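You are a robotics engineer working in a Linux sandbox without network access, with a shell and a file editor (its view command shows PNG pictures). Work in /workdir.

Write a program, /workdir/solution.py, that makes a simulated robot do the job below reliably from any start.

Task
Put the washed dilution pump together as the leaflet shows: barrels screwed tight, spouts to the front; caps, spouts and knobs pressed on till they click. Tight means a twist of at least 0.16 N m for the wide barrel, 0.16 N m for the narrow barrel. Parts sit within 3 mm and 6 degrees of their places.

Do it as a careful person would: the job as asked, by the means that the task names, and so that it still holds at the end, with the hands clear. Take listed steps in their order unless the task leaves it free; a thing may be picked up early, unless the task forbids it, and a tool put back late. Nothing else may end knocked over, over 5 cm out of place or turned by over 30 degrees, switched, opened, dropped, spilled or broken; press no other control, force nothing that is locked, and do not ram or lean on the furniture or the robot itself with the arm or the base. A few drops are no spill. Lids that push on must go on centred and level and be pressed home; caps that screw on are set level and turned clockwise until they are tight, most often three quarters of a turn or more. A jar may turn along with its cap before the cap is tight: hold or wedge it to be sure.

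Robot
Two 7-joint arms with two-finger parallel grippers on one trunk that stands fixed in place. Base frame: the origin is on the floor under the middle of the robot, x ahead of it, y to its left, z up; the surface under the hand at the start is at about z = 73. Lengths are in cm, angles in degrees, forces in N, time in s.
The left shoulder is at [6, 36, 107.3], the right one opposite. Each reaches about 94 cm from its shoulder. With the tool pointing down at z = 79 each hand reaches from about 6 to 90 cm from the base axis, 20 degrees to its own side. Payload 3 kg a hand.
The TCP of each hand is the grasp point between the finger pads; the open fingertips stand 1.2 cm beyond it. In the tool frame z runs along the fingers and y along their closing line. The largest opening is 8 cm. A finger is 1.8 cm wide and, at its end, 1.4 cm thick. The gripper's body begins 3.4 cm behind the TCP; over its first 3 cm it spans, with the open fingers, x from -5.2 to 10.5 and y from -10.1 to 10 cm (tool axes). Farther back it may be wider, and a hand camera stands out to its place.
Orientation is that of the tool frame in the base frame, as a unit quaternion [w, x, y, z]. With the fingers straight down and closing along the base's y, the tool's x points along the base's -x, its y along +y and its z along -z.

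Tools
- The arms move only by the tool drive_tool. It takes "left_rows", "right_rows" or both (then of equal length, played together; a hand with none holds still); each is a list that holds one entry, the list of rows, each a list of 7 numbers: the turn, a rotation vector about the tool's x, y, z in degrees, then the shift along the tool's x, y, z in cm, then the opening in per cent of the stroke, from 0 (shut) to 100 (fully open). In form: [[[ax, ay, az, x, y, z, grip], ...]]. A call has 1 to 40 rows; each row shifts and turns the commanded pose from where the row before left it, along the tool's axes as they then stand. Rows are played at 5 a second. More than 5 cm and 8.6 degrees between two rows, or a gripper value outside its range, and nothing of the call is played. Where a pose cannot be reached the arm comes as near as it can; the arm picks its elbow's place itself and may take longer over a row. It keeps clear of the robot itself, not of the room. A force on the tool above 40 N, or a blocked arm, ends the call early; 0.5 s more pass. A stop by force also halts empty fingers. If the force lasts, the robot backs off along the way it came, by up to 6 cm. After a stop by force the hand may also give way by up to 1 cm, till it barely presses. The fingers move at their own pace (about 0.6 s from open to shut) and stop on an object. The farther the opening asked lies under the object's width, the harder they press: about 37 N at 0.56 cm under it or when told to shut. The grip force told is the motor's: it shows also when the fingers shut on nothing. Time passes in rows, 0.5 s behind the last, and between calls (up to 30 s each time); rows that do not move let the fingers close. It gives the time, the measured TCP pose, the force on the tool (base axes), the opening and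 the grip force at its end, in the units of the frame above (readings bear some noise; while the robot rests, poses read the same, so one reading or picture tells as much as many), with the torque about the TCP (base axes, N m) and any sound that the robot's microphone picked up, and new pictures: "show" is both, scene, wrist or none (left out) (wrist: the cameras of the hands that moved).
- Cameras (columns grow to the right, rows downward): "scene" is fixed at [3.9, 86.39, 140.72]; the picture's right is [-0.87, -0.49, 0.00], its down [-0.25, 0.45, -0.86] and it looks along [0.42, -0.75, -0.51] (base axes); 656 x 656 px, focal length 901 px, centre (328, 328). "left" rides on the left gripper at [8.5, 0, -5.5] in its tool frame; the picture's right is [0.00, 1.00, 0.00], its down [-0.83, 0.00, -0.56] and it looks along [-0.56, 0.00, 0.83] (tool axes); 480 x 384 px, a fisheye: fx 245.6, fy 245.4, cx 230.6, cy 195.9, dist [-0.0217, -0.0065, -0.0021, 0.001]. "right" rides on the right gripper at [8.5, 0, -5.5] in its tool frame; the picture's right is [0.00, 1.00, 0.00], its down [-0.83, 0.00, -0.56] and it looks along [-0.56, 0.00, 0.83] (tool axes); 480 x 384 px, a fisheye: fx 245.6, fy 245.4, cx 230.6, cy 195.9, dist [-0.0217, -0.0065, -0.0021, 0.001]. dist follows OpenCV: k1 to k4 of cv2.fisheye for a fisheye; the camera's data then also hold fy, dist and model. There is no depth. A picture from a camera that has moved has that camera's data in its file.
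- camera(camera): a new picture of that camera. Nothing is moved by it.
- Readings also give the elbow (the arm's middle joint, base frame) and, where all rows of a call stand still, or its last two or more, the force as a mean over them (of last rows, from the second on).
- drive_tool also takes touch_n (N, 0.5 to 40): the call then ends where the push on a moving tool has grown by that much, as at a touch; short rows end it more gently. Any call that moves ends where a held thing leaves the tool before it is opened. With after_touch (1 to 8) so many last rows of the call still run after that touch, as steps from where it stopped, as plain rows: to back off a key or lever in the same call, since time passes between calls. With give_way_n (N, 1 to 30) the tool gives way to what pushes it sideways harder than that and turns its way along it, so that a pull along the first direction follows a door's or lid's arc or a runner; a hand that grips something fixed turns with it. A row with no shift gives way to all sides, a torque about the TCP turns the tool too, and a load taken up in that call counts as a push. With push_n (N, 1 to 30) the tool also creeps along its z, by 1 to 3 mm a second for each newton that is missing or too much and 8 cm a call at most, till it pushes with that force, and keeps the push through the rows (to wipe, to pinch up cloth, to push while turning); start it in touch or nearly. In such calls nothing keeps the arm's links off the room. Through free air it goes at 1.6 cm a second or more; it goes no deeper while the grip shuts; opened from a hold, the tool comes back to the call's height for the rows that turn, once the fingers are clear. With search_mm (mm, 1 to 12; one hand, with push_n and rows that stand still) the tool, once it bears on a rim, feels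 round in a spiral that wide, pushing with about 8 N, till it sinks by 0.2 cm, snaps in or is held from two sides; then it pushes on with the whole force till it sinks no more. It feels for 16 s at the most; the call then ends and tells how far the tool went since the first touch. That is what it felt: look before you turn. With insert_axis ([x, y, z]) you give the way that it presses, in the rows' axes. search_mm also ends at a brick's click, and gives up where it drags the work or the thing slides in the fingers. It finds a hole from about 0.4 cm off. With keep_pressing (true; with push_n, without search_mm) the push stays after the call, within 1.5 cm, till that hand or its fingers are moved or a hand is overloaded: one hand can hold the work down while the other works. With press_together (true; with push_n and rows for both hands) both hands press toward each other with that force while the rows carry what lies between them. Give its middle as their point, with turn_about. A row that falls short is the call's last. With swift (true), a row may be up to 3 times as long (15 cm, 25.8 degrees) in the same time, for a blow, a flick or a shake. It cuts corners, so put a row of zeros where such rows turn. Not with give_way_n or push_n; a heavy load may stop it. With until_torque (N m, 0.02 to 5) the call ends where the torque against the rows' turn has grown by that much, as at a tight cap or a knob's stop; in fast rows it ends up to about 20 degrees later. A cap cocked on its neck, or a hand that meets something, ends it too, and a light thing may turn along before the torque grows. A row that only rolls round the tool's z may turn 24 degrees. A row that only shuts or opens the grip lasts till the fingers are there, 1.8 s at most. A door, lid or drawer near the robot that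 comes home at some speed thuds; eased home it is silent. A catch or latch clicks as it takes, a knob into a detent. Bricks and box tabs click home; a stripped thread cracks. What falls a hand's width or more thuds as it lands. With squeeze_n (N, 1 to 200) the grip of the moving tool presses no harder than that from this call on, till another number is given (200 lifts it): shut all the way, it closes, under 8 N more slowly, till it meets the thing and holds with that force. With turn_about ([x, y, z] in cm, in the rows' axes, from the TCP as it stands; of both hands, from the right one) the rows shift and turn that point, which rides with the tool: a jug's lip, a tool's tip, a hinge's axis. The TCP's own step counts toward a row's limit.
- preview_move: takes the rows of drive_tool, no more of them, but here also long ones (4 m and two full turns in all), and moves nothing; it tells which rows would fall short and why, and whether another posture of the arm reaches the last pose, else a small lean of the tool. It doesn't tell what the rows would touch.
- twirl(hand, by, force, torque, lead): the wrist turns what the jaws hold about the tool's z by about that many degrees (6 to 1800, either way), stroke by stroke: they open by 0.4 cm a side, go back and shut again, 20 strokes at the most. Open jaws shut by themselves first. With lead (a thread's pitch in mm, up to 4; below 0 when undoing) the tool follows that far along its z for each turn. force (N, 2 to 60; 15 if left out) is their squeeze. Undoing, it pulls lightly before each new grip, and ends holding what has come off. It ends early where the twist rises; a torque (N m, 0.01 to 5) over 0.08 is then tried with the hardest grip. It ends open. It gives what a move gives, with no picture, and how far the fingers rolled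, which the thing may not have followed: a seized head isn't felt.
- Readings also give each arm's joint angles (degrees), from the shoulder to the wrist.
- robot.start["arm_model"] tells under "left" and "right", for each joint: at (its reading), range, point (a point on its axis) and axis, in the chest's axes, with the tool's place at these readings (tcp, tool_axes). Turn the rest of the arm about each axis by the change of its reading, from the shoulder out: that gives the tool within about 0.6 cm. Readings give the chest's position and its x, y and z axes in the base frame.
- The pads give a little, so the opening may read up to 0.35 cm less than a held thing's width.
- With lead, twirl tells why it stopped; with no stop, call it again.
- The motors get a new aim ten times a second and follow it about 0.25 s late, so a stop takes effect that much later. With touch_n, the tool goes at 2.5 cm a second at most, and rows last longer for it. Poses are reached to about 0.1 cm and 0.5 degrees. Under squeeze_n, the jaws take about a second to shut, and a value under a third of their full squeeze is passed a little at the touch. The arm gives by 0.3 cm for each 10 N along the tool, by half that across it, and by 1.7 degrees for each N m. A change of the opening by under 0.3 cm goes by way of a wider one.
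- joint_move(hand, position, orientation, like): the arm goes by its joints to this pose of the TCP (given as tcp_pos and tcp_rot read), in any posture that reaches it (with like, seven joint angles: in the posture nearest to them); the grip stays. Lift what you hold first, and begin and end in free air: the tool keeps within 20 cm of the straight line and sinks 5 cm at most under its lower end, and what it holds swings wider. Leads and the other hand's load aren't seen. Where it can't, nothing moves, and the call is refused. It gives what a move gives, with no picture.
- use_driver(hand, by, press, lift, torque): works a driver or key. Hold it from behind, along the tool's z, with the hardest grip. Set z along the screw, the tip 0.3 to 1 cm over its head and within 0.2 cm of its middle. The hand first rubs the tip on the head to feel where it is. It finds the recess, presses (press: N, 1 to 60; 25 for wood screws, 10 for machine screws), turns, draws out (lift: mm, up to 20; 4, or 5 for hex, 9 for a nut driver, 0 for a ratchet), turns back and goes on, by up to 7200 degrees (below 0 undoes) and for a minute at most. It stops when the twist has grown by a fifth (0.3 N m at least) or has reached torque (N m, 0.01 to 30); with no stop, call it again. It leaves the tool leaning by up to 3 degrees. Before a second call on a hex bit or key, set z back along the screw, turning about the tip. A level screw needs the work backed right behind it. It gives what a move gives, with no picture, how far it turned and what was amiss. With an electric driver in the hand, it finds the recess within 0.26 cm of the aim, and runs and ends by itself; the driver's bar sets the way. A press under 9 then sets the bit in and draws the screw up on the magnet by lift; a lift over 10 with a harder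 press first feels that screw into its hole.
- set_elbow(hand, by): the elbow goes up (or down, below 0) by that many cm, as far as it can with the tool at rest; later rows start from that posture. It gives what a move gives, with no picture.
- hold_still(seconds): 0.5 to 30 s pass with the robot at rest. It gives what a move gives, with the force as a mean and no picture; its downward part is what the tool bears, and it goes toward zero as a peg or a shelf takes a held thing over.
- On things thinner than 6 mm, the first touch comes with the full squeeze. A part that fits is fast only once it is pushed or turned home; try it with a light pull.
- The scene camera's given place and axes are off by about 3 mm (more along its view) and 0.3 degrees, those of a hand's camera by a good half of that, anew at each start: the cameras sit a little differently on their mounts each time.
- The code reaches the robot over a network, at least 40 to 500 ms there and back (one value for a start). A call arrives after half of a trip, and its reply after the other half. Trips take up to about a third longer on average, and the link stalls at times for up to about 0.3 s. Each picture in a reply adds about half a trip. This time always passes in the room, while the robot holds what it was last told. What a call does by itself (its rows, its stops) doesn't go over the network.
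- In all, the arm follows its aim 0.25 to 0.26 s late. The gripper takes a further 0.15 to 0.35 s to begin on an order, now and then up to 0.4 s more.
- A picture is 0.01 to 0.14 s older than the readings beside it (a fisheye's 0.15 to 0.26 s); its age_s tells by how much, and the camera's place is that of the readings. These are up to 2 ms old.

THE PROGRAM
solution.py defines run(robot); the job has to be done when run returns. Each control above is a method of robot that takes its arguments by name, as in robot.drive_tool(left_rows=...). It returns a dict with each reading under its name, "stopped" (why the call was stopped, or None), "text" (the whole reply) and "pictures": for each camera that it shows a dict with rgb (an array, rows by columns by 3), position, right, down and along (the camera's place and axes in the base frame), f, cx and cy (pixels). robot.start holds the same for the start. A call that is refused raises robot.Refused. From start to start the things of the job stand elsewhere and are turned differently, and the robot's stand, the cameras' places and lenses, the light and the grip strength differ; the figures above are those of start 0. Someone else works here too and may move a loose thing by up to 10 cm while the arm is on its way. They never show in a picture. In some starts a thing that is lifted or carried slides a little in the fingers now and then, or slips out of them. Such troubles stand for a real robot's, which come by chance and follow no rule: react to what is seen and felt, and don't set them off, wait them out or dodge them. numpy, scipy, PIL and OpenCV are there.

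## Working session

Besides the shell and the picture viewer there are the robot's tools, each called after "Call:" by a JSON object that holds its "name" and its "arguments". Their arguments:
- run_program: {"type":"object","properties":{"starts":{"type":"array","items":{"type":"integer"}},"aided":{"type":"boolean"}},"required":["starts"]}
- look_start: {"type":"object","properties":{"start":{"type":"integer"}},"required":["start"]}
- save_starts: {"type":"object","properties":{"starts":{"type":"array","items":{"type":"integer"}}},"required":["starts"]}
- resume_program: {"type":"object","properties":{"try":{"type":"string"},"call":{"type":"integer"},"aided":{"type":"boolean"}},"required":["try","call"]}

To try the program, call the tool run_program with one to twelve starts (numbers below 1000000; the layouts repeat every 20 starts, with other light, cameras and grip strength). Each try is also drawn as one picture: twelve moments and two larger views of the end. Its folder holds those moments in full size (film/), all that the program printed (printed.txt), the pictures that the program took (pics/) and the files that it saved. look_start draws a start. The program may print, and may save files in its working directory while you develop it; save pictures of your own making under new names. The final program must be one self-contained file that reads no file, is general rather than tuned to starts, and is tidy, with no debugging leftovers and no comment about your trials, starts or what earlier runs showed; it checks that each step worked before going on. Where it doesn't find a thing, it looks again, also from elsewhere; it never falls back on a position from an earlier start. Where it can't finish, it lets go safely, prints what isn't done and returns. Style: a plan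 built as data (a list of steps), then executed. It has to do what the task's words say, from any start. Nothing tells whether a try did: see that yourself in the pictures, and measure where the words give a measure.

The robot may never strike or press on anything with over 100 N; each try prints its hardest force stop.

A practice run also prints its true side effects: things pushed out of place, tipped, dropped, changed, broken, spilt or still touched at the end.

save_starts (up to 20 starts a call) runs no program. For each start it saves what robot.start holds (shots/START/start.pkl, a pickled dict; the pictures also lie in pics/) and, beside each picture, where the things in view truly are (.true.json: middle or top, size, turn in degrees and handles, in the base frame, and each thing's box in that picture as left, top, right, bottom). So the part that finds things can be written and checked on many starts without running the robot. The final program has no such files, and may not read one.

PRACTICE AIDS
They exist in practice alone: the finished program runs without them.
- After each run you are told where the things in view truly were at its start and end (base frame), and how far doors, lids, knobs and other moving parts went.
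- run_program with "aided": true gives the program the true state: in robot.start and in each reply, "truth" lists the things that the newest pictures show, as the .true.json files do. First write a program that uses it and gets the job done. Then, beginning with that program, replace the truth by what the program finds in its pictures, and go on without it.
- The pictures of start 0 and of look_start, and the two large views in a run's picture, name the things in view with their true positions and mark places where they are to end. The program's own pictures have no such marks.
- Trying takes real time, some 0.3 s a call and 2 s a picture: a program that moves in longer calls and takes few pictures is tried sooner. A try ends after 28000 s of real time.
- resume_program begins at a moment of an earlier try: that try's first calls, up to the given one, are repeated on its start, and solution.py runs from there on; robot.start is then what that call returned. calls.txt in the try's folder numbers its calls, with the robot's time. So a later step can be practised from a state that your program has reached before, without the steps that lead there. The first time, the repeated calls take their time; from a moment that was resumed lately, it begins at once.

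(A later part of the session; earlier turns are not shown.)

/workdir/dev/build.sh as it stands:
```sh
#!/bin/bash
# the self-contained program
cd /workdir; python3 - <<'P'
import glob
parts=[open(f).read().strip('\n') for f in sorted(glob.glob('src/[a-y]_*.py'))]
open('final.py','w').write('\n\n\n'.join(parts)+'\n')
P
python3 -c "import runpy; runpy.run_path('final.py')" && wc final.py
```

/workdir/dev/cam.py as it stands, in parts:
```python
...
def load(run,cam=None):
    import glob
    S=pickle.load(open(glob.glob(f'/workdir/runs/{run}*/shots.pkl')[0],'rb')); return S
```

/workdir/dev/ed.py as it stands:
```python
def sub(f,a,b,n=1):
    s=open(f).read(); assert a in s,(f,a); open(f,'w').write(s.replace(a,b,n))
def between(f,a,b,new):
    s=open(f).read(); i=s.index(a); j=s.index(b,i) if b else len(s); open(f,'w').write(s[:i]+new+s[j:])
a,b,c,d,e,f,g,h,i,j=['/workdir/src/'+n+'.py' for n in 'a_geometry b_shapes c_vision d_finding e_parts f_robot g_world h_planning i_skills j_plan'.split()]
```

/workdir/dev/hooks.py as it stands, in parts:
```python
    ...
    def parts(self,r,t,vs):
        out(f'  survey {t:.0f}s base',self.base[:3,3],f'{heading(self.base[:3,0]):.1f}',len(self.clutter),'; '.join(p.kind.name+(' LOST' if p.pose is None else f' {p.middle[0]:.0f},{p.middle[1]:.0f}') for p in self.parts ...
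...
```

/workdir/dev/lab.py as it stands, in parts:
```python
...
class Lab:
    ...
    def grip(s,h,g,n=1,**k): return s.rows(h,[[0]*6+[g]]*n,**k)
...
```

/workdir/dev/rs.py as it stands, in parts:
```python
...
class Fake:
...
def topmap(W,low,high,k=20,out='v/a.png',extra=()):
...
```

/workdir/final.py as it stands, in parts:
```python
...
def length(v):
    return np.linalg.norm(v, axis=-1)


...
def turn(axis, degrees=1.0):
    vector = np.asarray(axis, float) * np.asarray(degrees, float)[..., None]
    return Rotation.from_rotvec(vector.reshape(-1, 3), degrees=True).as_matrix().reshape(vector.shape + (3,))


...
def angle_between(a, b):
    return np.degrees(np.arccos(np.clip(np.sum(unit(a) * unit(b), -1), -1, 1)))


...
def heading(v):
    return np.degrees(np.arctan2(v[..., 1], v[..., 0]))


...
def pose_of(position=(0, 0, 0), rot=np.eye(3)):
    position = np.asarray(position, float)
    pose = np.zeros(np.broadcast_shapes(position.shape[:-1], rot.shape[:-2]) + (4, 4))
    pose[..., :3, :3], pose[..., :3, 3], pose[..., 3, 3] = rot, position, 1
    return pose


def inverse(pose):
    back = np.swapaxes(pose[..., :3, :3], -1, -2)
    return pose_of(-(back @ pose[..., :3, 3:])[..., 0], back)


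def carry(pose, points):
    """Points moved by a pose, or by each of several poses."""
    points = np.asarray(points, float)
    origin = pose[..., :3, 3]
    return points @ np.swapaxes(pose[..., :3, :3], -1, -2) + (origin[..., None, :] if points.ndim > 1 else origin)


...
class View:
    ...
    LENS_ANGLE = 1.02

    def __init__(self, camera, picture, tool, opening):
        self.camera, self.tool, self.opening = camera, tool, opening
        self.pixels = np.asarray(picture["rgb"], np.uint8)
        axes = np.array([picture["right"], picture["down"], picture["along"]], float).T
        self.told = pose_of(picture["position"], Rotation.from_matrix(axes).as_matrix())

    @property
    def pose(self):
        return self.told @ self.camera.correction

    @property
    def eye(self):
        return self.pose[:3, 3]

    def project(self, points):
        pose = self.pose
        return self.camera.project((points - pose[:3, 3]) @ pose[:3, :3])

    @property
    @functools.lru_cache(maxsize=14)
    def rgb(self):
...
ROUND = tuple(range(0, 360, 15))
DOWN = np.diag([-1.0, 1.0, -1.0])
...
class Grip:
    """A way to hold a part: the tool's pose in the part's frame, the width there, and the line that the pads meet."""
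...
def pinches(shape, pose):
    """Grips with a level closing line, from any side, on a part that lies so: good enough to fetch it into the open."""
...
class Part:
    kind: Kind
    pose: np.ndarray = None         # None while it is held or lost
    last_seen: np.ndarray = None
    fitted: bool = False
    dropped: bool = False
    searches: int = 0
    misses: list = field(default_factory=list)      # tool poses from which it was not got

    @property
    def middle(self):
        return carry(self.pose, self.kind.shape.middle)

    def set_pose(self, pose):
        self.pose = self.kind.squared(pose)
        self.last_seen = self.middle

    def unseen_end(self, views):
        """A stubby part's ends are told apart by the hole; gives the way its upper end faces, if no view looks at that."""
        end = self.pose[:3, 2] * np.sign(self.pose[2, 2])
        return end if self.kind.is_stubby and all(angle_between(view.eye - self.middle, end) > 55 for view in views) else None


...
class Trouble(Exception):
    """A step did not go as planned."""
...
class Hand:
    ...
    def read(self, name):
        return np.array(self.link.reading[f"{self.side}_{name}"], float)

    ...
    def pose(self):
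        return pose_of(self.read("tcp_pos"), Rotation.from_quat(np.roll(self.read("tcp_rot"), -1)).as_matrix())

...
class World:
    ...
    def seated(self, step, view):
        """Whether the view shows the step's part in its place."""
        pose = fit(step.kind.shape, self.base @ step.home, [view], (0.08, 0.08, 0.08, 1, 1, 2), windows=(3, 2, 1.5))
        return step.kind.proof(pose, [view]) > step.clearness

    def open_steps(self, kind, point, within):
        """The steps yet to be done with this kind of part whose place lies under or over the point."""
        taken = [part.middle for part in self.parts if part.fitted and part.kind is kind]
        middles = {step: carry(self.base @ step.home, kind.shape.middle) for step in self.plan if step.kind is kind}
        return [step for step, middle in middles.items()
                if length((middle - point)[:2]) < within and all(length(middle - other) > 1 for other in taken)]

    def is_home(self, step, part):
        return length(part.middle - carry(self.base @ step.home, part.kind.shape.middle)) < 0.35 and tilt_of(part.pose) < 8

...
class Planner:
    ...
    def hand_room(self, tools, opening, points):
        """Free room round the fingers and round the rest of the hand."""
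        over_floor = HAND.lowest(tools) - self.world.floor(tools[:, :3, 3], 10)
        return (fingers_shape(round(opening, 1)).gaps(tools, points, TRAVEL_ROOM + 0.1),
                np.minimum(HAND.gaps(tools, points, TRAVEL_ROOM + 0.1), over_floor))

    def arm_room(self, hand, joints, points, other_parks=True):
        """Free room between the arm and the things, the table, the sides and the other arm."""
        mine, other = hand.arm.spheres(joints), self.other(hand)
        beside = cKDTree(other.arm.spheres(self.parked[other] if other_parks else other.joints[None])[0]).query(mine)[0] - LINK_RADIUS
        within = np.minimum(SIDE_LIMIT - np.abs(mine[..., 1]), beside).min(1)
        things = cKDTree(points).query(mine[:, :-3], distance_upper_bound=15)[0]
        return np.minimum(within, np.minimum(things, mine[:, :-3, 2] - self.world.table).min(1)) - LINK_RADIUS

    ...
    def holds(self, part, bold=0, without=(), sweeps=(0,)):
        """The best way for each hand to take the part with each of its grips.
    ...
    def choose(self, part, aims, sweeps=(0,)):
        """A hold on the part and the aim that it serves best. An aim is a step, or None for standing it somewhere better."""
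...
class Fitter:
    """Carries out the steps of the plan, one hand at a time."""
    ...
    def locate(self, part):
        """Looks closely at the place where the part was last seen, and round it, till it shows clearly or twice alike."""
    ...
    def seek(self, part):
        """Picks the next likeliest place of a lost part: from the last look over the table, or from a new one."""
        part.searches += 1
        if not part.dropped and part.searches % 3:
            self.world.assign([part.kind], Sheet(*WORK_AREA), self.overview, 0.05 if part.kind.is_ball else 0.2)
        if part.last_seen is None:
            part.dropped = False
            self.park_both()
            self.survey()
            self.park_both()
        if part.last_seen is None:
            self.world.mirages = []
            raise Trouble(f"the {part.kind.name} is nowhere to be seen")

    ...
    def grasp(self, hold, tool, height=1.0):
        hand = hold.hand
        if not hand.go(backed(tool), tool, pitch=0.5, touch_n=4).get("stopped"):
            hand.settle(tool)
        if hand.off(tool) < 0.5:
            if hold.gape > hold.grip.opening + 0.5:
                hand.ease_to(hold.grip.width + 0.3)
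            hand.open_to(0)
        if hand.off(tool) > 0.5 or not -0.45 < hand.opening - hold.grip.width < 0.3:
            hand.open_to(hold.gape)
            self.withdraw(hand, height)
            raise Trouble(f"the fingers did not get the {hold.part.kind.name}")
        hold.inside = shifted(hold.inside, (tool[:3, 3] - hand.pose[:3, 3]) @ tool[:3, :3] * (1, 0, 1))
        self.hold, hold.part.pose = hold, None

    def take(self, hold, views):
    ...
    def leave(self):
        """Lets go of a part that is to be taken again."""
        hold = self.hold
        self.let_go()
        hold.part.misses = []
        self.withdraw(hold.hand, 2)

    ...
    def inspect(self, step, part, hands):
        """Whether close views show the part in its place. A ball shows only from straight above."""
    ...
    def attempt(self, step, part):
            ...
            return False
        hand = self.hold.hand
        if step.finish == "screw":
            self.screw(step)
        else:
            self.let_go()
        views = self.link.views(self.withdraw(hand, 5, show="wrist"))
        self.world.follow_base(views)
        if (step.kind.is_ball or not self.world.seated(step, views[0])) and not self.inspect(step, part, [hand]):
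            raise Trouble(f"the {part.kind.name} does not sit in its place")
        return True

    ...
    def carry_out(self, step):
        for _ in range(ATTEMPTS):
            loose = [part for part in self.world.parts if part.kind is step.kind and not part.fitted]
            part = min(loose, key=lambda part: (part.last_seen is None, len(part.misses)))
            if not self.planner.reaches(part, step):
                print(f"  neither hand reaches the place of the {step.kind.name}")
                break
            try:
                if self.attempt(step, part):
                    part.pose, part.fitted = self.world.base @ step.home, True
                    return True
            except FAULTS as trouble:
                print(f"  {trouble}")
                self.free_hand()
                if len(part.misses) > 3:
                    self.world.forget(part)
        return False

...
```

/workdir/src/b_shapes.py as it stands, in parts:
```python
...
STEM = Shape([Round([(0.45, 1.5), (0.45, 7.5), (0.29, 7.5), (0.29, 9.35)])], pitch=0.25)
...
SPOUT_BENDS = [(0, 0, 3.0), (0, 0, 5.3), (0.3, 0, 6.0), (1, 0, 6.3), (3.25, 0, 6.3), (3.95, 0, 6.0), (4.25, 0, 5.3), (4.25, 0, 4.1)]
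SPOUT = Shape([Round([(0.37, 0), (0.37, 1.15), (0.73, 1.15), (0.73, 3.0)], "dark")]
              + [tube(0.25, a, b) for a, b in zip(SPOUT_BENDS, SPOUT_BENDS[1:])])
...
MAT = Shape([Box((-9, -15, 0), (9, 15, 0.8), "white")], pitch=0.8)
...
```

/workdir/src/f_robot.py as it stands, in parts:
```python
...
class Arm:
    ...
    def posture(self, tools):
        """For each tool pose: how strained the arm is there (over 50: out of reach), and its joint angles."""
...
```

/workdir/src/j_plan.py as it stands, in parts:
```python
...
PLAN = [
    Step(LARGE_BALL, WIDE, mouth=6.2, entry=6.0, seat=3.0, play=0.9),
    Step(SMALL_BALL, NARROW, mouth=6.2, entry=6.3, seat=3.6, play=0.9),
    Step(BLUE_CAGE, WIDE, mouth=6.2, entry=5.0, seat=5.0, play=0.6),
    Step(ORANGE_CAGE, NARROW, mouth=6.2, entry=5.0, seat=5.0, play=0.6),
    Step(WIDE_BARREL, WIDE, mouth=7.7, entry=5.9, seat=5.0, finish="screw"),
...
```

```bash
cd /workdir; cp -r src /tmp/src_bak10; grep -n "SPOUT" src/b_shapes.py; sed -n '/^SPOUT_BENDS/,/^BAR/p' src/b_shapes.py; sed -n '/^def fingers_shape/,/^def whole_hand/p' src/b_shapes.py
cat > /tmp/b.py <<'E'
from dev.rs import *
F=Fitter(Fake(pickle.load(open('/workdir/shots/3/start.pkl','rb'))),PLAN); W=F.world; P=F.planner
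W.base,W.table,m,W.clutter,W.heights,poses,W.leaflet=pickle.load(open('v/w303.pkl','rb')); W.mats=[(MAT,a) for a in m]
for k,(p,q) in enumerate(zip(W.parts,poses)):
    p.set_pose(q); p.fitted=k<10
part=max(W.parts[10:12],key=lambda p:p.middle[0])
print(part.pose, carry(part.pose,np.array([(0,0,0),(0,0,2),*SPOUT_BENDS])))
topmap(W,(70,-30),(105,10),20,'v/a.png')
for bold in range(4): why(P,part,bold)
for g in pinches(SPOUT,part.pose): print((part.pose@g.tool)[:3,3],g.width)
E
dev/py /tmp/b.py
```

```text
254:SPOUT_BENDS = [(0, 0, 3.0), (0, 0, 5.3), (0.3, 0, 6.0), (1, 0, 6.3), (3.25, 0, 6.3), (3.95, 0, 6.0), (4.25, 0, 5.3), (4.25, 0, 4.1)]
255:SPOUT = Shape([Round([(0.37, 0), (0.37, 1.15), (0.73, 1.15), (0.73, 3.0)], "dark")]
256:              + [tube(0.25, a, b) for a, b in zip(SPOUT_BENDS, SPOUT_BENDS[1:])])
SPOUT_BENDS = [(0, 0, 3.0), (0, 0, 5.3), (0.3, 0, 6.0), (1, 0, 6.3), (3.25, 0, 6.3), (3.95, 0, 6.0), (4.25, 0, 5.3), (4.25, 0, 4.1)]
SPOUT = Shape([Round([(0.37, 0), (0.37, 1.15), (0.73, 1.15), (0.73, 3.0)], "dark")]
              + [tube(0.25, a, b) for a, b in zip(SPOUT_BENDS, SPOUT_BENDS[1:])])
BAR = Shape([Box((-7.5, -1.2, 0), (7.5, 1.2, 0.8))], pitch=0.4,
def fingers_shape(opening):
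    return Shape(finger_pieces(opening))


HAND = Shape([Box((-2.1, -10.2, -11), (2.1, 10.2, -3.4)), Box((-5.2, -1.8, -9), (3.1, 1.8, -4.5)),
              Box((6.4, -2, -9), (11, 2, -3.8)), Box((2, -0.6, -10.5), (8, 0.6, -5.5)),
              Box((-3, 0, -15.5), (3, 9, -11)), rod(4.6, -22, -9)])


@functools.lru_cache(maxsize=None)
def whole_hand(opening):
[[ -0.76   0.32   0.57  91.43]
 [  0.6    0.01   0.8  -11.75]
 [  0.25   0.95  -0.2   74.4 ]
 [  0.     0.     0.     1.  ]] [[ 91.43 -11.75  74.4 ]
 [ 92.56 -10.16  74.  ]
 [ 93.13  -9.36  73.8 ]
 [ 94.43  -7.52  73.34]
 [ 94.6   -6.78  73.27]
 [ 94.24  -6.12  73.39]
 [ 92.54  -4.77  73.96]
 [ 91.84  -4.58  74.2 ]
 [ 91.21  -4.96  74.42]
 [ 90.53  -5.92  74.66]]
poses, fingers ok, body ok, left, right: [0 0 0 0 0] holds []
poses, fingers ok, body ok, left, right: [0 0 0 0 0] holds []
poses, fingers ok, body ok, left, right: [0 0 0 0 0] holds []
poses, fingers ok, body ok, left, right: [0 0 0 0 0] holds []
[92.92 -7.86 73.98] 6.157850632820771
[92.92 -7.86 73.98] 6.157850632820771
[92.92 -7.86 73.98] 6.157850632820771
[92.92 -7.86 73.98] 6.157850632820771
[92.92 -7.86 73.98] 6.157850632820771
[92.69 -7.22 73.99] 5.979715340173136
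[92.69 -7.22 73.99] 5.979715340173136
[92.69 -7.22 73.99] 5.979715340173136
[92.69 -7.22 73.99] 5.979715340173136
[92.69 -7.22 73.99] 5.979715340173136
[92.55 -7.18 74.1 ] 5.691490737860107
[92.55 -7.18 74.1 ] 5.691490737860107
[92.55 -7.18 74.1 ] 5.691490737860107
[92.55 -7.18 74.1 ] 5.691490737860107
[92.55 -7.18 74.1 ] 5.691490737860107
[92.32 -6.96 74.09] 4.882954376301726
[92.32 -6.96 74.09] 4.882954376301726
[92.32 -6.96 74.09] 4.882954376301726
[92.32 -6.96 74.09] 4.882954376301726
[92.32 -6.96 74.09] 4.882954376301726
[92.48 -6.73 74.01] 4.6675945946894615
[92.48 -6.73 74.01] 4.6675945946894615
[92.48 -6.73 74.01] 4.6675945946894615
[92.48 -6.73 74.01] 4.6675945946894615
[92.48 -6.73 74.01] 4.6675945946894615
[93.13 -8.51 73.78] 4.752153516489258
[93.13 -8.51 73.78] 4.752153516489258
[93.13 -8.51 73.78] 4.752153516489258
[93.13 -8.51 73.78] 4.752153516489258
[93.13 -8.51 73.78] 4.752153516489258
[92.82 -8.86 73.8 ] 6.2681764329371035
[92.82 -8.86 73.8 ] 6.2681764329371035
[92.82 -8.86 73.8 ] 6.2681764329371035
[92.82 -8.86 73.8 ] 6.2681764329371035
[92.82 -8.86 73.8 ] 6.2681764329371035
[92.86 -8.83 73.78] 6.665509512329869
[92.86 -8.83 73.78] 6.665509512329869
[92.86 -8.83 73.78] 6.665509512329869
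[92.86 -8.83 73.78] 6.665509512329869
[92.86 -8.83 73.78] 6.665509512329869
[92.67 -8.56 74.1 ] 6.822912409671119
[92.67 -8.56 74.1 ] 6.822912409671119
[92.67 -8.56 74.1 ] 6.822912409671119
[92.67 -8.56 74.1 ] 6.822912409671119
[92.67 -8.56 74.1 ] 6.822912409671119
[92.92 -7.86 73.98] 6.157850632820772
[92.92 -7.86 73.98] 6.157850632820772
[92.92 -7.86 73.98] 6.157850632820772
[92.92 -7.86 73.98] 6.157850632820772
[92.92 -7.86 73.98] 6.157850632820772
[92.69 -7.22 73.99] 5.97971534017314
[92.69 -7.22 73.99] 5.97971534017314
[92.69 -7.22 73.99] 5.97971534017314
[92.69 -7.22 73.99] 5.97971534017314
[92.69 -7.22 73.99] 5.97971534017314
[92.55 -7.18 74.1 ] 5.691490737860107
[92.55 -7.18 74.1 ] 5.691490737860107
[92.55 -7.18 74.1 ] 5.691490737860107
[92.55 -7.18 74.1 ] 5.691490737860107
[92.55 -7.18 74.1 ] 5.691490737860107
[92.32 -6.96 74.09] 4.882954376301726
[92.32 -6.96 74.09] 4.882954376301726
[92.32 -6.96 74.09] 4.882954376301726
[92.32 -6.96 74.09] 4.882954376301726
[92.32 -6.96 74.09] 4.882954376301726
[92.48 -6.73 74.01] 4.6675945946894615
[92.48 -6.73 74.01] 4.6675945946894615
[92.48 -6.73 74.01] 4.6675945946894615
[92.48 -6.73 74.01] 4.6675945946894615
[92.48 -6.73 74.01] 4.6675945946894615
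[93.13 -8.51 73.78] 4.752153516489258
[93.13 -8.51 73.78] 4.752153516489258
[93.13 -8.51 73.78] 4.752153516489258
[93.13 -8.51 73.78] 4.752153516489258
[93.13 -8.51 73.78] 4.752153516489258
[92.82 -8.86 73.8 ] 6.2681764329371035
[92.82 -8.86 73.8 ] 6.2681764329371035
[92.82 -8.86 73.8 ] 6.2681764329371035
[92.82 -8.86 73.8 ] 6.2681764329371035
[92.82 -8.86 73.8 ] 6.2681764329371035
[92.86 -8.83 73.78] 6.665509512329869
[92.86 -8.83 73.78] 6.665509512329869
[92.86 -8.83 73.78] 6.665509512329869
[92.86 -8.83 73.78] 6.665509512329869
[92.86 -8.83 73.78] 6.665509512329869
[92.67 -8.56 74.1 ] 6.8229124096711224
[92.67 -8.56 74.1 ] 6.8229124096711224
[92.67 -8.56 74.1 ] 6.8229124096711224
[92.67 -8.56 74.1 ] 6.8229124096711224
[92.67 -8.56 74.1 ] 6.8229124096711224
```

View /workdir/v/a.png

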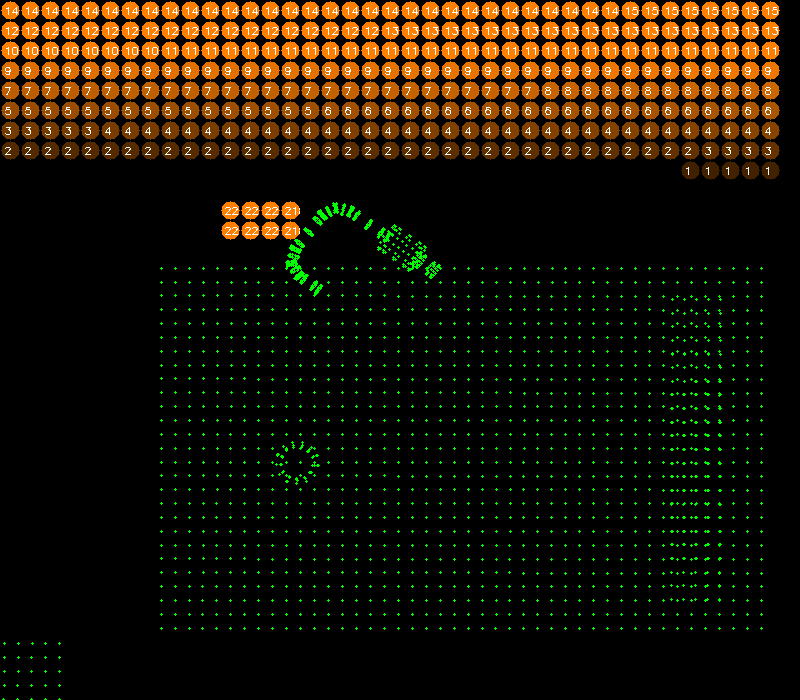

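```bash
cd /workdir; cat > /tmp/e.py <<'E'
exec(open('dev/ed.py').read())
between(e,'def pinches','@dataclass(eq=False)\nclass Kind','''def pinches(shape, pose):
    """Grips with a level closing line on a part that lies so, good enough to fetch it into the open:
    through its middle from any side, or across any stretch of a long one."""
    skins = [carry(pose @ piece.at, piece.skin(0.25)) for piece in shape.pieces]
    whole = np.concatenate(skins)
    middle = whole[length(whole - whole.mean(0)).argmin()] if shape.reach > 3.5 else whole.mean(0)
    trials, found = [(whole, middle, yaw) for yaw in ROUND], []
    for skin in skins if shape.reach > 3.5 else ():
        axis = np.linalg.svd(skin - skin.mean(0), full_matrices=False)[2][0]
        along = (skin - skin.mean(0)) @ axis
        trials += [(skin, skin.mean(0) + at * axis, heading(axis) + side)
                   for at in np.linspace(along.min() + 0.6, along.max() - 0.6, int(np.ptp(along) / 1.1)) for side in (0, 180)]
    for points, centre, yaw in trials:
        upright = pose_of((*centre[:2], max(centre[2], points[:, 2].min() + 1.3)), turn(Z, yaw) @ DOWN)
        local = carry(inverse(upright), points)
        local = local[(np.abs(local[:, 0]) < 0.9) & (np.abs(local[:, 2] - 0.2) < 0.95)]
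        if len(local):
            a, b = (local[np.abs(local[:, 1] - side) < 0.06].mean(0) for side in (local[:, 1].min(), local[:, 1].max()))
            if angle_between(b - a, Y) < 25:
                contact, cost = inverse(pose) @ upright @ pose_of((a + b) / 2), 6 + length(centre - middle)
                found += [Grip(contact @ pose_of(rot=turn(Y, pitch)), np.ptp(local[:, 1]), contact[None, :3, 3], cost + abs(pitch) / 15, (0,))
                          for pitch in (0, 15, -15, 30, 45)]
    return found


''')
E
python3 /tmp/e.py; cat dev/sv.py | head -20; sed -i '$d' /tmp/b.py; cat >> /tmp/b.py <<'E'
t=time.time(); H,aim=P.choose(part,[*PLAN[10].ways,None]); print(H and (H.tool,H.grip.width,H.cost),aim,time.time()-t)
for g in pinches(SPOUT,part.pose)[::5]: print((part.pose@g.tool)[:3,3],round(g.width,2),end='; ')
E
dev/py /tmp/b.py | tail -12
```

```text
import sys; sys.path.insert(0,'/workdir/dev')
from lib import *
NAMES={'large ball':'large valve ball','small ball':'small valve ball','blue cage':'blue valve cage','orange cage':'orange valve cage','blue cap':'blue barrel cap','orange cap':'orange barrel cap','knob':'red knob'}
kinds=[v for v in list(globals().values()) if isinstance(v,Kind)]
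def setup(s,run='010'):
    cams={}; vs=views_of(load(f'{run}_start{s}'),cams)[2:14]
    f=f'/workdir/v/cal{s}.pkl'
    if os.path.exists(f):
        B,m=pickle.load(open(f,'rb'))
        for k in m: cams[k].correct(m[k])
        return vs,B
    sh=Sheet((18,-55),(102,58))
    R=sh.rectangles(vs,'white',(13,21.8),74.4,1); c=[]
    for k in (0,180):
        P=shifted(R[0][1],-1.4*Z)@pose_of(rot=turn(Z,k)); bv=best_views(vs,P[:3,3],8); P=fit(BASE,P,bv,LEVEL); c.append((match(BASE,P,bv),P))
    B=max(c,key=lambda a:a[0])[1]; B=fit(BASE,B,vs,(2,2,.3,.01,.01,10),calibrate=True)
    pickle.dump((B,{k:c.mount for k,c in cams.items()}),open(f,'wb'))
    return vs,B
def true_poses(s,k):
    out=[]
 [ 94.6   -6.78  73.27]
 [ 94.24  -6.12  73.39]
 [ 92.54  -4.77  73.96]
 [ 91.84  -4.58  74.2 ]
 [ 91.21  -4.96  74.42]
 [ 90.53  -5.92  74.66]]
poses, fingers ok, body ok, left, right: [0 0 0 0 0] holds []
poses, fingers ok, body ok, left, right: [35 26  0  0  0] holds []
poses, fingers ok, body ok, left, right: [35 29  0  0  0] holds []
poses, fingers ok, body ok, left, right: [35 35 10  0  0] holds []
None None 0.9162201881408691
[92.92 -7.86 73.98] 6.16; [92.69 -7.22 73.99] 5.98; [92.55 -7.18 74.1 ] 5.69; [92.32 -6.96 74.09] 4.88; [92.48 -6.73 74.01] 4.67; [93.13 -8.51 73.78] 4.75; [92.82 -8.86 73.8 ] 6.27; [92.86 -8.83 73.78] 6.67; [92.67 -8.56 74.1 ] 6.82; [92.92 -7.86 73.98] 6.16; [92.69 -7.22 73.99] 5.98; [92.55 -7.18 74.1 ] 5.69; [92.32 -6.96 74.09] 4.88; [92.48 -6.73 74.01] 4.67; [93.13 -8.51 73.78] 4.75; [92.82 -8.86 73.8 ] 6.27; [92.86 -8.83 73.78] 6.67; [92.67 -8.56 74.1 ] 6.82; [92.74 -9.9  73.93] 1.45; [92.74 -9.9  73.93] 1.45; [ 92.13 -10.76  74.14] 1.45; [ 92.13 -10.76  74.14] 1.45; [93.5  -8.82 73.69] 0.49; [93.5  -8.82 73.69] 0.49; [94.05 -8.05 73.5 ] 0.49; [94.05 -8.05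 73.5 ] 0.49; [93.72 -5.7  73.55] 0.49; [93.72 -5.7  73.55] 0.49; [93.02 -5.15 73.77] 0.49; [93.02 -5.15 73.77] 0.49; [90.87 -5.45 74.57] 0.5; [90.87 -5.45 74.57] 0.5; 
```

```bash
cd /workdir; head -6 /tmp/b.py > /tmp/c.py; cat >> /tmp/c.py <<'E'
rate=P.rate
def r(hands,tools,o,pts):
    if len(tools):
        f,b=P.hand_room(tools,o,pts); s,j=P.hands[1].arm.posture(tools); ar=P.arm_room(P.hands[1],j,pts)
        for k in range(len(tools)): print(tools[k,:3,3],'z',tools[k,:3,2],'x',tools[k,:3,0],f'f{f[k]:.1f} b{b[k]:.1f} s{s[k]:.0f} ar{ar[k]:.1f}',j[k].round())
    return rate(hands,tools,o,pts)
P.rate=r; P.holds(part,3)
E
dev/py /tmp/c.py; sed -n '/^class Arm/,/^class Hand/p' src/f_robot.py
```

```text
[ 92.13 -10.76  75.13] z [-0. -0. -1.] x [0.58 0.82 0.  ] f2.6 b-0.6 s108 ar1.0 [  14.   81.    7.   34.   -7.   59. -206.]
[ 92.4  -10.39  75.13] z [-0. -0. -1.] x [0.58 0.82 0.  ] f2.6 b-0.7 s108 ar1.0 [  14.   81.    7.   34.   -7.   59. -206.]
[ 91.87 -11.12  75.13] z [-0. -0. -1.] x [0.58 0.82 0.  ] f2.6 b-0.3 s106 ar1.3 [  13.   77.    8.   40.   -9.   57. -206.]
[ 92.13 -10.76  75.13] z [-0. -0. -1.] x [-0.58 -0.82 -0.  ] f2.6 b-0.6 s104 ar1.0 [ 16.  80.  -0.  34.   0.  59. -38.]
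[ 91.87 -11.12  75.13] z [-0. -0. -1.] x [-0.58 -0.82 -0.  ] f2.6 b-0.3 s101 ar1.3 [ 16.  76.  -0.  42.   0.  56. -39.]
[ 92.4  -10.39  75.13] z [-0. -0. -1.] x [-0.58 -0.82 -0.  ] f2.6 b-0.7 s104 ar1.0 [ 17.  80.  -0.  34.   0.  59. -38.]
[94.3  -7.7  74.52] z [ 0.15  0.21 -0.97] x [-0.56 -0.79 -0.26] f1.7 b-1.4 s112 ar-1.9 [ 15.  95.   7.  11.   2.  56. -42.]
[94.3  -7.7  74.52] z [ 0.15  0.21 -0.97] x [0.56 0.79 0.26] f1.7 b-1.4 s116 ar-1.9 [  14.   95.   16.   12.   -7.   56. -206.]
[94.06 -5.97 74.52] z [ 0.2  -0.16 -0.97] x [ 0.76 -0.6   0.26] f2.5 b-0.3 s108 ar-1.6 [  23.   90.  -10.   21.   -3.   56. -117.]
[94.06 -5.97 74.52] z [ 0.2  -0.16 -0.97] x [-0.76  0.6  -0.26] f2.5 b-0.3 s108 ar-1.6 [ 23.  90. -10.  21.  -3.  56.  63.]
[93.96 -5.9  74.63] z [-0.55  0.44 -0.71] x [-0.55  0.44  0.71] f0.3 b-3.3 s100 ar6.0 [-0. 76. 27. 49.  6. 65. 51.]
[90.87 -5.45 75.13] z [ 0. -0. -1.] x [0.58 0.82 0.  ] f2.6 b0.3 s108 ar1.2 [  18.   80.    5.   34.   -5.   59. -206.]
[90.61 -5.82 75.13] z [ 0. -0. -1.] x [0.58 0.82 0.  ] f2.6 b0.4 s108 ar1.1 [  18.   81.    5.   34.   -5.   59. -206.]
[90.87 -5.45 75.32] z [ 0.15  0.21 -0.97] x [0.56 0.79 0.26] f2.6 b0.9 s117 ar-1.6 [  16.   96.   17.   10.   -8.   58. -206.]
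[91.12 -5.09 75.32] z [ 0.15  0.21 -0.97] x [0.56 0.79 0.26] f2.6 b0.7 s117 ar-1.7 [  16.   96.   16.   10.   -8.   58. -206.]
[90.62 -5.8  75.32] z [ 0.15  0.21 -0.97] x [0.56 0.79 0.26] f2.6 b1.1 s117 ar-1.6 [  16.   96.   17.   10.   -8.   58. -206.]
[90.87 -5.45 75.32] z [-0.15 -0.21 -0.97] x [ 0.56  0.79 -0.26] f2.6 b-0.1 s105 ar1.2 [  22.   73.   -2.   46.   -5.   61. -206.]
[91.12 -5.09 75.32] z [-0.15 -0.21 -0.97] x [ 0.56  0.79 -0.26] f2.6 b-0.2 s105 ar1.1 [  22.   73.   -2.   46.   -5.   61. -206.]
[90.62 -5.8  75.32] z [-0.15 -0.21 -0.97] x [ 0.56  0.79 -0.26] f2.6 b-0.1 s105 ar1.2 [  22.   73.   -2.   46.   -6.   62. -206.]
[90.87 -5.45 75.43] z [ 0.29  0.41 -0.87] x [0.5  0.71 0.5 ] f2.6 b1.5 s117 ar1.0 [  13.   96.   38.    9.  -18.   47. -206.]
[90.64 -5.77 75.43] z [ 0.29  0.41 -0.87] x [0.5  0.71 0.5 ] f2.6 b1.6 s117 ar1.1 [  13.   96.   39.    9.  -19.   48. -206.]
[90.87 -5.45 75.43] z [ 0.41  0.58 -0.71] x [0.41 0.58 0.71] f2.6 b0.7 s112 ar0.3 [  -5.   96.   69.   38.  -43.   28. -206.]
[90.68 -5.71 75.43] z [ 0.41  0.58 -0.71] x [0.41 0.58 0.71] f2.6 b0.7 s112 ar0.7 [  -4.   96.   69.   36.  -43.   29. -206.]
[90.87 -5.45 75.13] z [-0. -0. -1.] x [-0.58 -0.82 -0.  ] f2.6 b0.3 s104 ar1.4 [ 20.  80.  -0.  34.   0.  59. -35.]
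[90.61 -5.82 75.13] z [-0. -0. -1.] x [-0.58 -0.82 -0.  ] f2.6 b0.4 s104 ar1.3 [ 20.  80.  -0.  34.   0.  59. -35.]
[90.87 -5.45 75.32] z [-0.15 -0.21 -0.97] x [-0.56 -0.79  0.26] f2.6 b-0.1 s101 ar1.0 [ 24.  73.  -6.  46.  -2.  61. -32.]
[90.62 -5.8  75.32] z [-0.15 -0.21 -0.97] x [-0.56 -0.79  0.26] f2.6 b-0.1 s101 ar1.0 [ 24.  73.  -6.  46.  -2.  62. -32.]
[91.12 -5.09 75.32] z [-0.15 -0.21 -0.97] x [-0.56 -0.79  0.26] f2.6 b-0.2 s101 ar0.9 [ 24.  73.  -6.  46.  -2.  61. -32.]
[90.87 -5.45 75.32] z [ 0.15  0.21 -0.97] x [-0.56 -0.79 -0.26] f2.6 b0.9 s113 ar-1.6 [ 18.  96.   7.   9.   2.  58. -39.]
[90.62 -5.8  75.32] z [ 0.15  0.21 -0.97] x [-0.56 -0.79 -0.26] f2.6 b1.1 s113 ar-1.6 [ 17.  96.   7.   9.   2.  58. -39.]
[91.12 -5.09 75.32] z [ 0.15  0.21 -0.97] x [-0.56 -0.79 -0.26] f2.6 b0.7 s113 ar-1.5 [ 18.  96.   7.  10.   2.  58. -39.]
[90.87 -5.45 75.43] z [-0.29 -0.41 -0.87] x [-0.5  -0.71  0.5 ] f2.6 b-0.6 s100 ar-0.1 [ 29.  72. -13.  49.  -2.  65. -32.]
[91.09 -5.13 75.43] z [-0.29 -0.41 -0.87] x [-0.5  -0.71  0.5 ] f2.6 b-0.8 s100 ar-0.1 [ 29.  72. -13.  49.  -2.  65. -32.]
[90.87 -5.45 75.43] z [-0.41 -0.58 -0.71] x [-0.41 -0.58  0.71] f2.6 b-1.3 s100 ar-1.2 [ 35.  72. -21.  50.  -2.  70. -34.]
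[91.05 -5.19 75.43] z [-0.41 -0.58 -0.71] x [-0.41 -0.58  0.71] f2.6 b-1.4 s100 ar-1.2 [ 35.  72. -21.  50.  -2.  70. -34.]
class Arm:
    """The arm's own geometry, to judge which tool poses it reaches at ease."""
    EASY = np.array([0.0, 25.0, 0.0, 100.0, 0.0, 55.0, 0.0])

    def __init__(self, model, chest):
        self.at = np.array(model["at"], float)
        self.low, self.high = np.array(model["range"], float).T
        self.points, self.axes = carry(chest, model["point"]), np.array(model["axis"]) @ chest[:3, :3].T
        self.tool = chest @ pose_of(model["tcp"], np.array(model["tool_axes"], float).T)
        self.hand = np.sign(self.axes[0, 2])
        self.mid_yaw = self.yaw(self.tool, 0) + self.hand * (self.at[6] - (self.low[6] + self.high[6]) / 2)

    def yaw(self, tools, middle=None):
        """The tool's turn about its own axis, counted from the arm's direction and within the wrist's range."""
        middle = self.mid_yaw if middle is None else middle
        upright = swing(tools[..., :3, 2], -Z) @ tools[..., :3, :3]
        return middle + wrap(heading(-upright[..., 0]) - heading(tools[..., :3, 3] - self.points[0]) - middle)

    def tool_at(self, positions, pointing, yaws):
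        return pose_of(positions, swing(-Z, pointing) @ turn(Z, yaws + heading(positions - self.points[0])) @ DOWN)

    def forward(self, joints):
        moved, points, axes = np.eye(4) + np.zeros((len(joints), 4, 4)), [], []
        for point, axis, change in zip(self.points, self.axes, (joints - self.at).T):
            points.append(carry(moved, point))
            axes.append(moved[:, :3, :3] @ axis)
            rot = turn(axis, change)
            moved = moved @ pose_of(point - rot @ point, rot)
        return moved @ self.tool, np.stack(points, 1), np.stack(axes, 1)

    def spheres(self, joints):
        """Middles of spheres that hold the arm, with the forearm's bow to one side, and, the last three, the hand."""
        tools, points, axes = self.forward(joints)
        forearm = np.linspace(points[:, 3], points[:, 4], 7, axis=1)
        bow = forearm[:, 4:] + self.hand * np.array([[3.5], [6.0], [7.0]]) * axes[:, 5:6]
        hand = carry(tools, [(0, 0, -27), (0, 0, -19), (0, 5, -7), (0, -5, -7), (5.5, 0, -7)])
        return np.concatenate([(points[:, 1:2] + points[:, 3:4]) / 2, forearm, bow, hand], 1)

    def posture(self, tools):
        """For each tool pose: how strained the arm is there (over 50: out of reach), and its joint angles."""
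        joints = np.tile(self.EASY, (len(tools), 1))
        joints[:, 0] = self.hand * heading(tools[:, :3, 3] - self.points[0])
        joints[:, 6] = (self.low[6] + self.high[6]) / 2 - self.hand * (self.yaw(tools) - self.mid_yaw)
        for settling in np.linspace(1, -0.5, 24).clip(0):
            reached, points, axes = self.forward(joints)
            miss = np.hstack([tools[:, :3, 3] - reached[:, :3, 3],
                              0.4 * turn_vector(tools[:, :3, :3] @ np.swapaxes(reached[:, :3, :3], 1, 2))])
            slope = np.concatenate([np.radians(np.cross(axes, reached[:, None, :3, 3] - points)), 0.4 * axes], 2)
            wish = 0.4 * (joints.clip(self.low + 20, self.high - 20) - joints)
            wish[:, 2] -= 0.15 * settling * joints[:, 2]
            left = miss - np.einsum("nj,njk->nk", settling * wish, slope)
            pull = np.linalg.solve(np.swapaxes(slope, 1, 2) @ slope + 0.002 * np.eye(6), left[..., None])
            step = settling * wish + (slope @ pull)[..., 0]
            step *= 25 / np.abs(step).max(1, keepdims=True).clip(25)
            joints = (joints + step).clip(self.low + 3, self.high - 3)
        cramped = ramp(np.minimum(joints - self.low, self.high - joints), 25, 3) ** 2
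        crooked = ramp(np.abs(joints[:, 2]), 25, 90) + ramp(np.abs(joints[:, 4]), 45, 120) + ramp(joints[:, 5], 15, -10)
        stretched = ramp(joints[:, 3], 55, 30) ** 2
        return 100 * ramp(length(miss), 0.05, 0.3) + 4 * cramped.sum(1) + 2 * crooked + 5 * stretched, joints


class Link:
    """The robot's calls, with the newest readings and the cameras."""

    def __init__(self, robot):
        self.robot, self.reading, self.cameras = robot, dict(robot.start), {}
        self.clicked = False
        chest = pose_of(self.reading["chest position"], np.array(self.reading["chest axes"], float).T)
        self.hands = [Hand(self, side, Arm(self.reading["arm_model"][side], chest)) for side in ("left", "right")]

    def call(self, control, **arguments):
        try:
            reply = getattr(self.robot, control)(**arguments)
        except self.robot.Refused as refusal:
            raise Trouble(f"{control} was refused: {refusal}") from refusal
        self.reading.update({key: value for key, value in reply.items() if value is not None})
        for sound in re.findall(r"snap|pop", "".join(re.findall(r"heard:.*", reply["text"]))):
            self.clicked = sound == "snap"
        return reply

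    def views(self, reply):
        pictures = reply.get("pictures") or {}
        return [View(self.cameras.setdefault(hand.side, Camera(pictures[hand.side])), pictures[hand.side], hand.pose, hand.opening)
                for hand in self.hands if hand.side in pictures]

    def drive(self, paths, rest=2, **options):
        """Moves hands along paths of tool poses, together, and lets them come to rest."""
        count = max(len(path) for path in paths.values()) + rest
        rows = {hand: hand.rows(path, count) for hand, path in paths.items()}
        calls = -(-count // 40)
        for call, chunk in enumerate(np.array_split(np.arange(count), calls), 1):
            given = {key: value for key, value in options.items() if key != "show" or call == calls}
            reply = self.call("drive_tool", **{f"{hand.side}_rows": [rows[hand][chunk].tolist()] for hand in rows}, **given)
            if reply.get("stopped"):
                break
        return reply


class Hand:
```

```bash
cd /workdir; cat > /tmp/e.py <<'E'
exec(open('dev/ed.py').read())
sub(e,'''    dropped: bool = False
    searches: int = 0
''','''    fastened: bool = False          # it has clicked or come tight
    dropped: bool = False
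    searches: int = 0
    hemmed_in: int = 0              # how often there was no room to take it
''')
sub(i,'''        if part.last_seen is None:
            if step.kind.is_ball and part.dropped and self.inspect(step, part, self.hands):
                return True
            self.seek(part)
        views = self.locate(part)
        if step.finish == "rest" and self.world.is_home(step, part):
''','''        may_be_in = part.dropped and (part.last_seen is None or self.world.open_steps(step.kind, part.last_seen, 4))
        if may_be_in and step.is_hidden and self.inspect(step, part, self.hands):
            return True
        if part.last_seen is None:
            self.seek(part)
        views = self.locate(part)
        if (step.finish == "rest" or part.fastened) and self.world.is_home(step, part):
''')
sub(i,'''        if (step.kind.is_ball or not self.world.seated(step, views[0])) and not self.inspect(step, part, [hand]):
''','''        if (step.kind.is_ball or not self.world.seated(step, views[0])) and not self.inspect(step, part, [hand]):
            part.dropped, part.fastened = step.finish == "rest", step.finish == "screw" or self.link.clicked
''')
sub(i,'''        self.hold, hold.part.pose = hold, None
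''','''        self.hold, hold.part.pose, hold.part.fastened = hold, None, False
''')
sub(i,'''            part.misses = []
            raise Trouble(f"there is no room''','''            part.misses, part.hemmed_in = [], part.hemmed_in + 1
            raise Trouble(f"there is no room''')
sub(i,'(part.last_seen is None, len(part.misses)))','(part.last_seen is None, part.hemmed_in, len(part.misses)))')
sub(j,'''    @property
    def overtravel''','''    @property
    def is_hidden(self):
        """Whether the part, once in its place, shows only to a look that is meant for it."""
        return self.kind.is_ball or self.shows is STEM

    @property
    def overtravel''')
E
python3 /tmp/e.py; dev/build.sh; cp final.py solution.py; python3 -c "import solution"; for k in 10 7 5; do timeout 250 dev/py mc.py 5 3 $k; done
```

```text
  2508  15657 131671 final.py
spout 9 [57. 17.] T90 ['RELAY 9+5 left [49.    6.   89.99] tilts 60 37 pitch 90 22'] 1s
spout 13 [62. 21.] T90 ['RELAY 9+7 left [41. -6. 96.] tilts 15 76 pitch 90 15'] 1s
spout 12 [58. 20.] T90 ['RELAY 9+5 left [49.    6.   90.02] tilts 60 37 pitch 90 22'] 1s
narrow plunger 9 [ 64. -15.] T96 ['RELAY 8+6 right [49.    6.   89.99] tilts 30 90 pitch 104 0'] 6s
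narrow plunger 13 [ 70. -20.] T96 ['RELAY 9+4 right [41.  6. 90.] tilts 15 77 pitch 90 0'] 3s
narrow plunger 2 [ 69. -14.] T96 ['RELAY 9+2 right [41.    6.   89.99] tilts 15 90 pitch 105 0'] 2s
narrow barrel 9 [ 68. -13.] T92 ['RELAY 7+4 right [41.    6.   89.99] tilts 15 90 pitch 92 15'] 5s
narrow barrel 13 [ 77. -21.] T180 ['RELAY 7+4 right [49. -6. 90.] tilts 90 75 pitch 165 0'] 2s
narrow barrel 12 [ 72. -17.] T92 ['RELAY 9+4 right [41.    6.   90.02] tilts 15 88 pitch 92 15'] 6s
```

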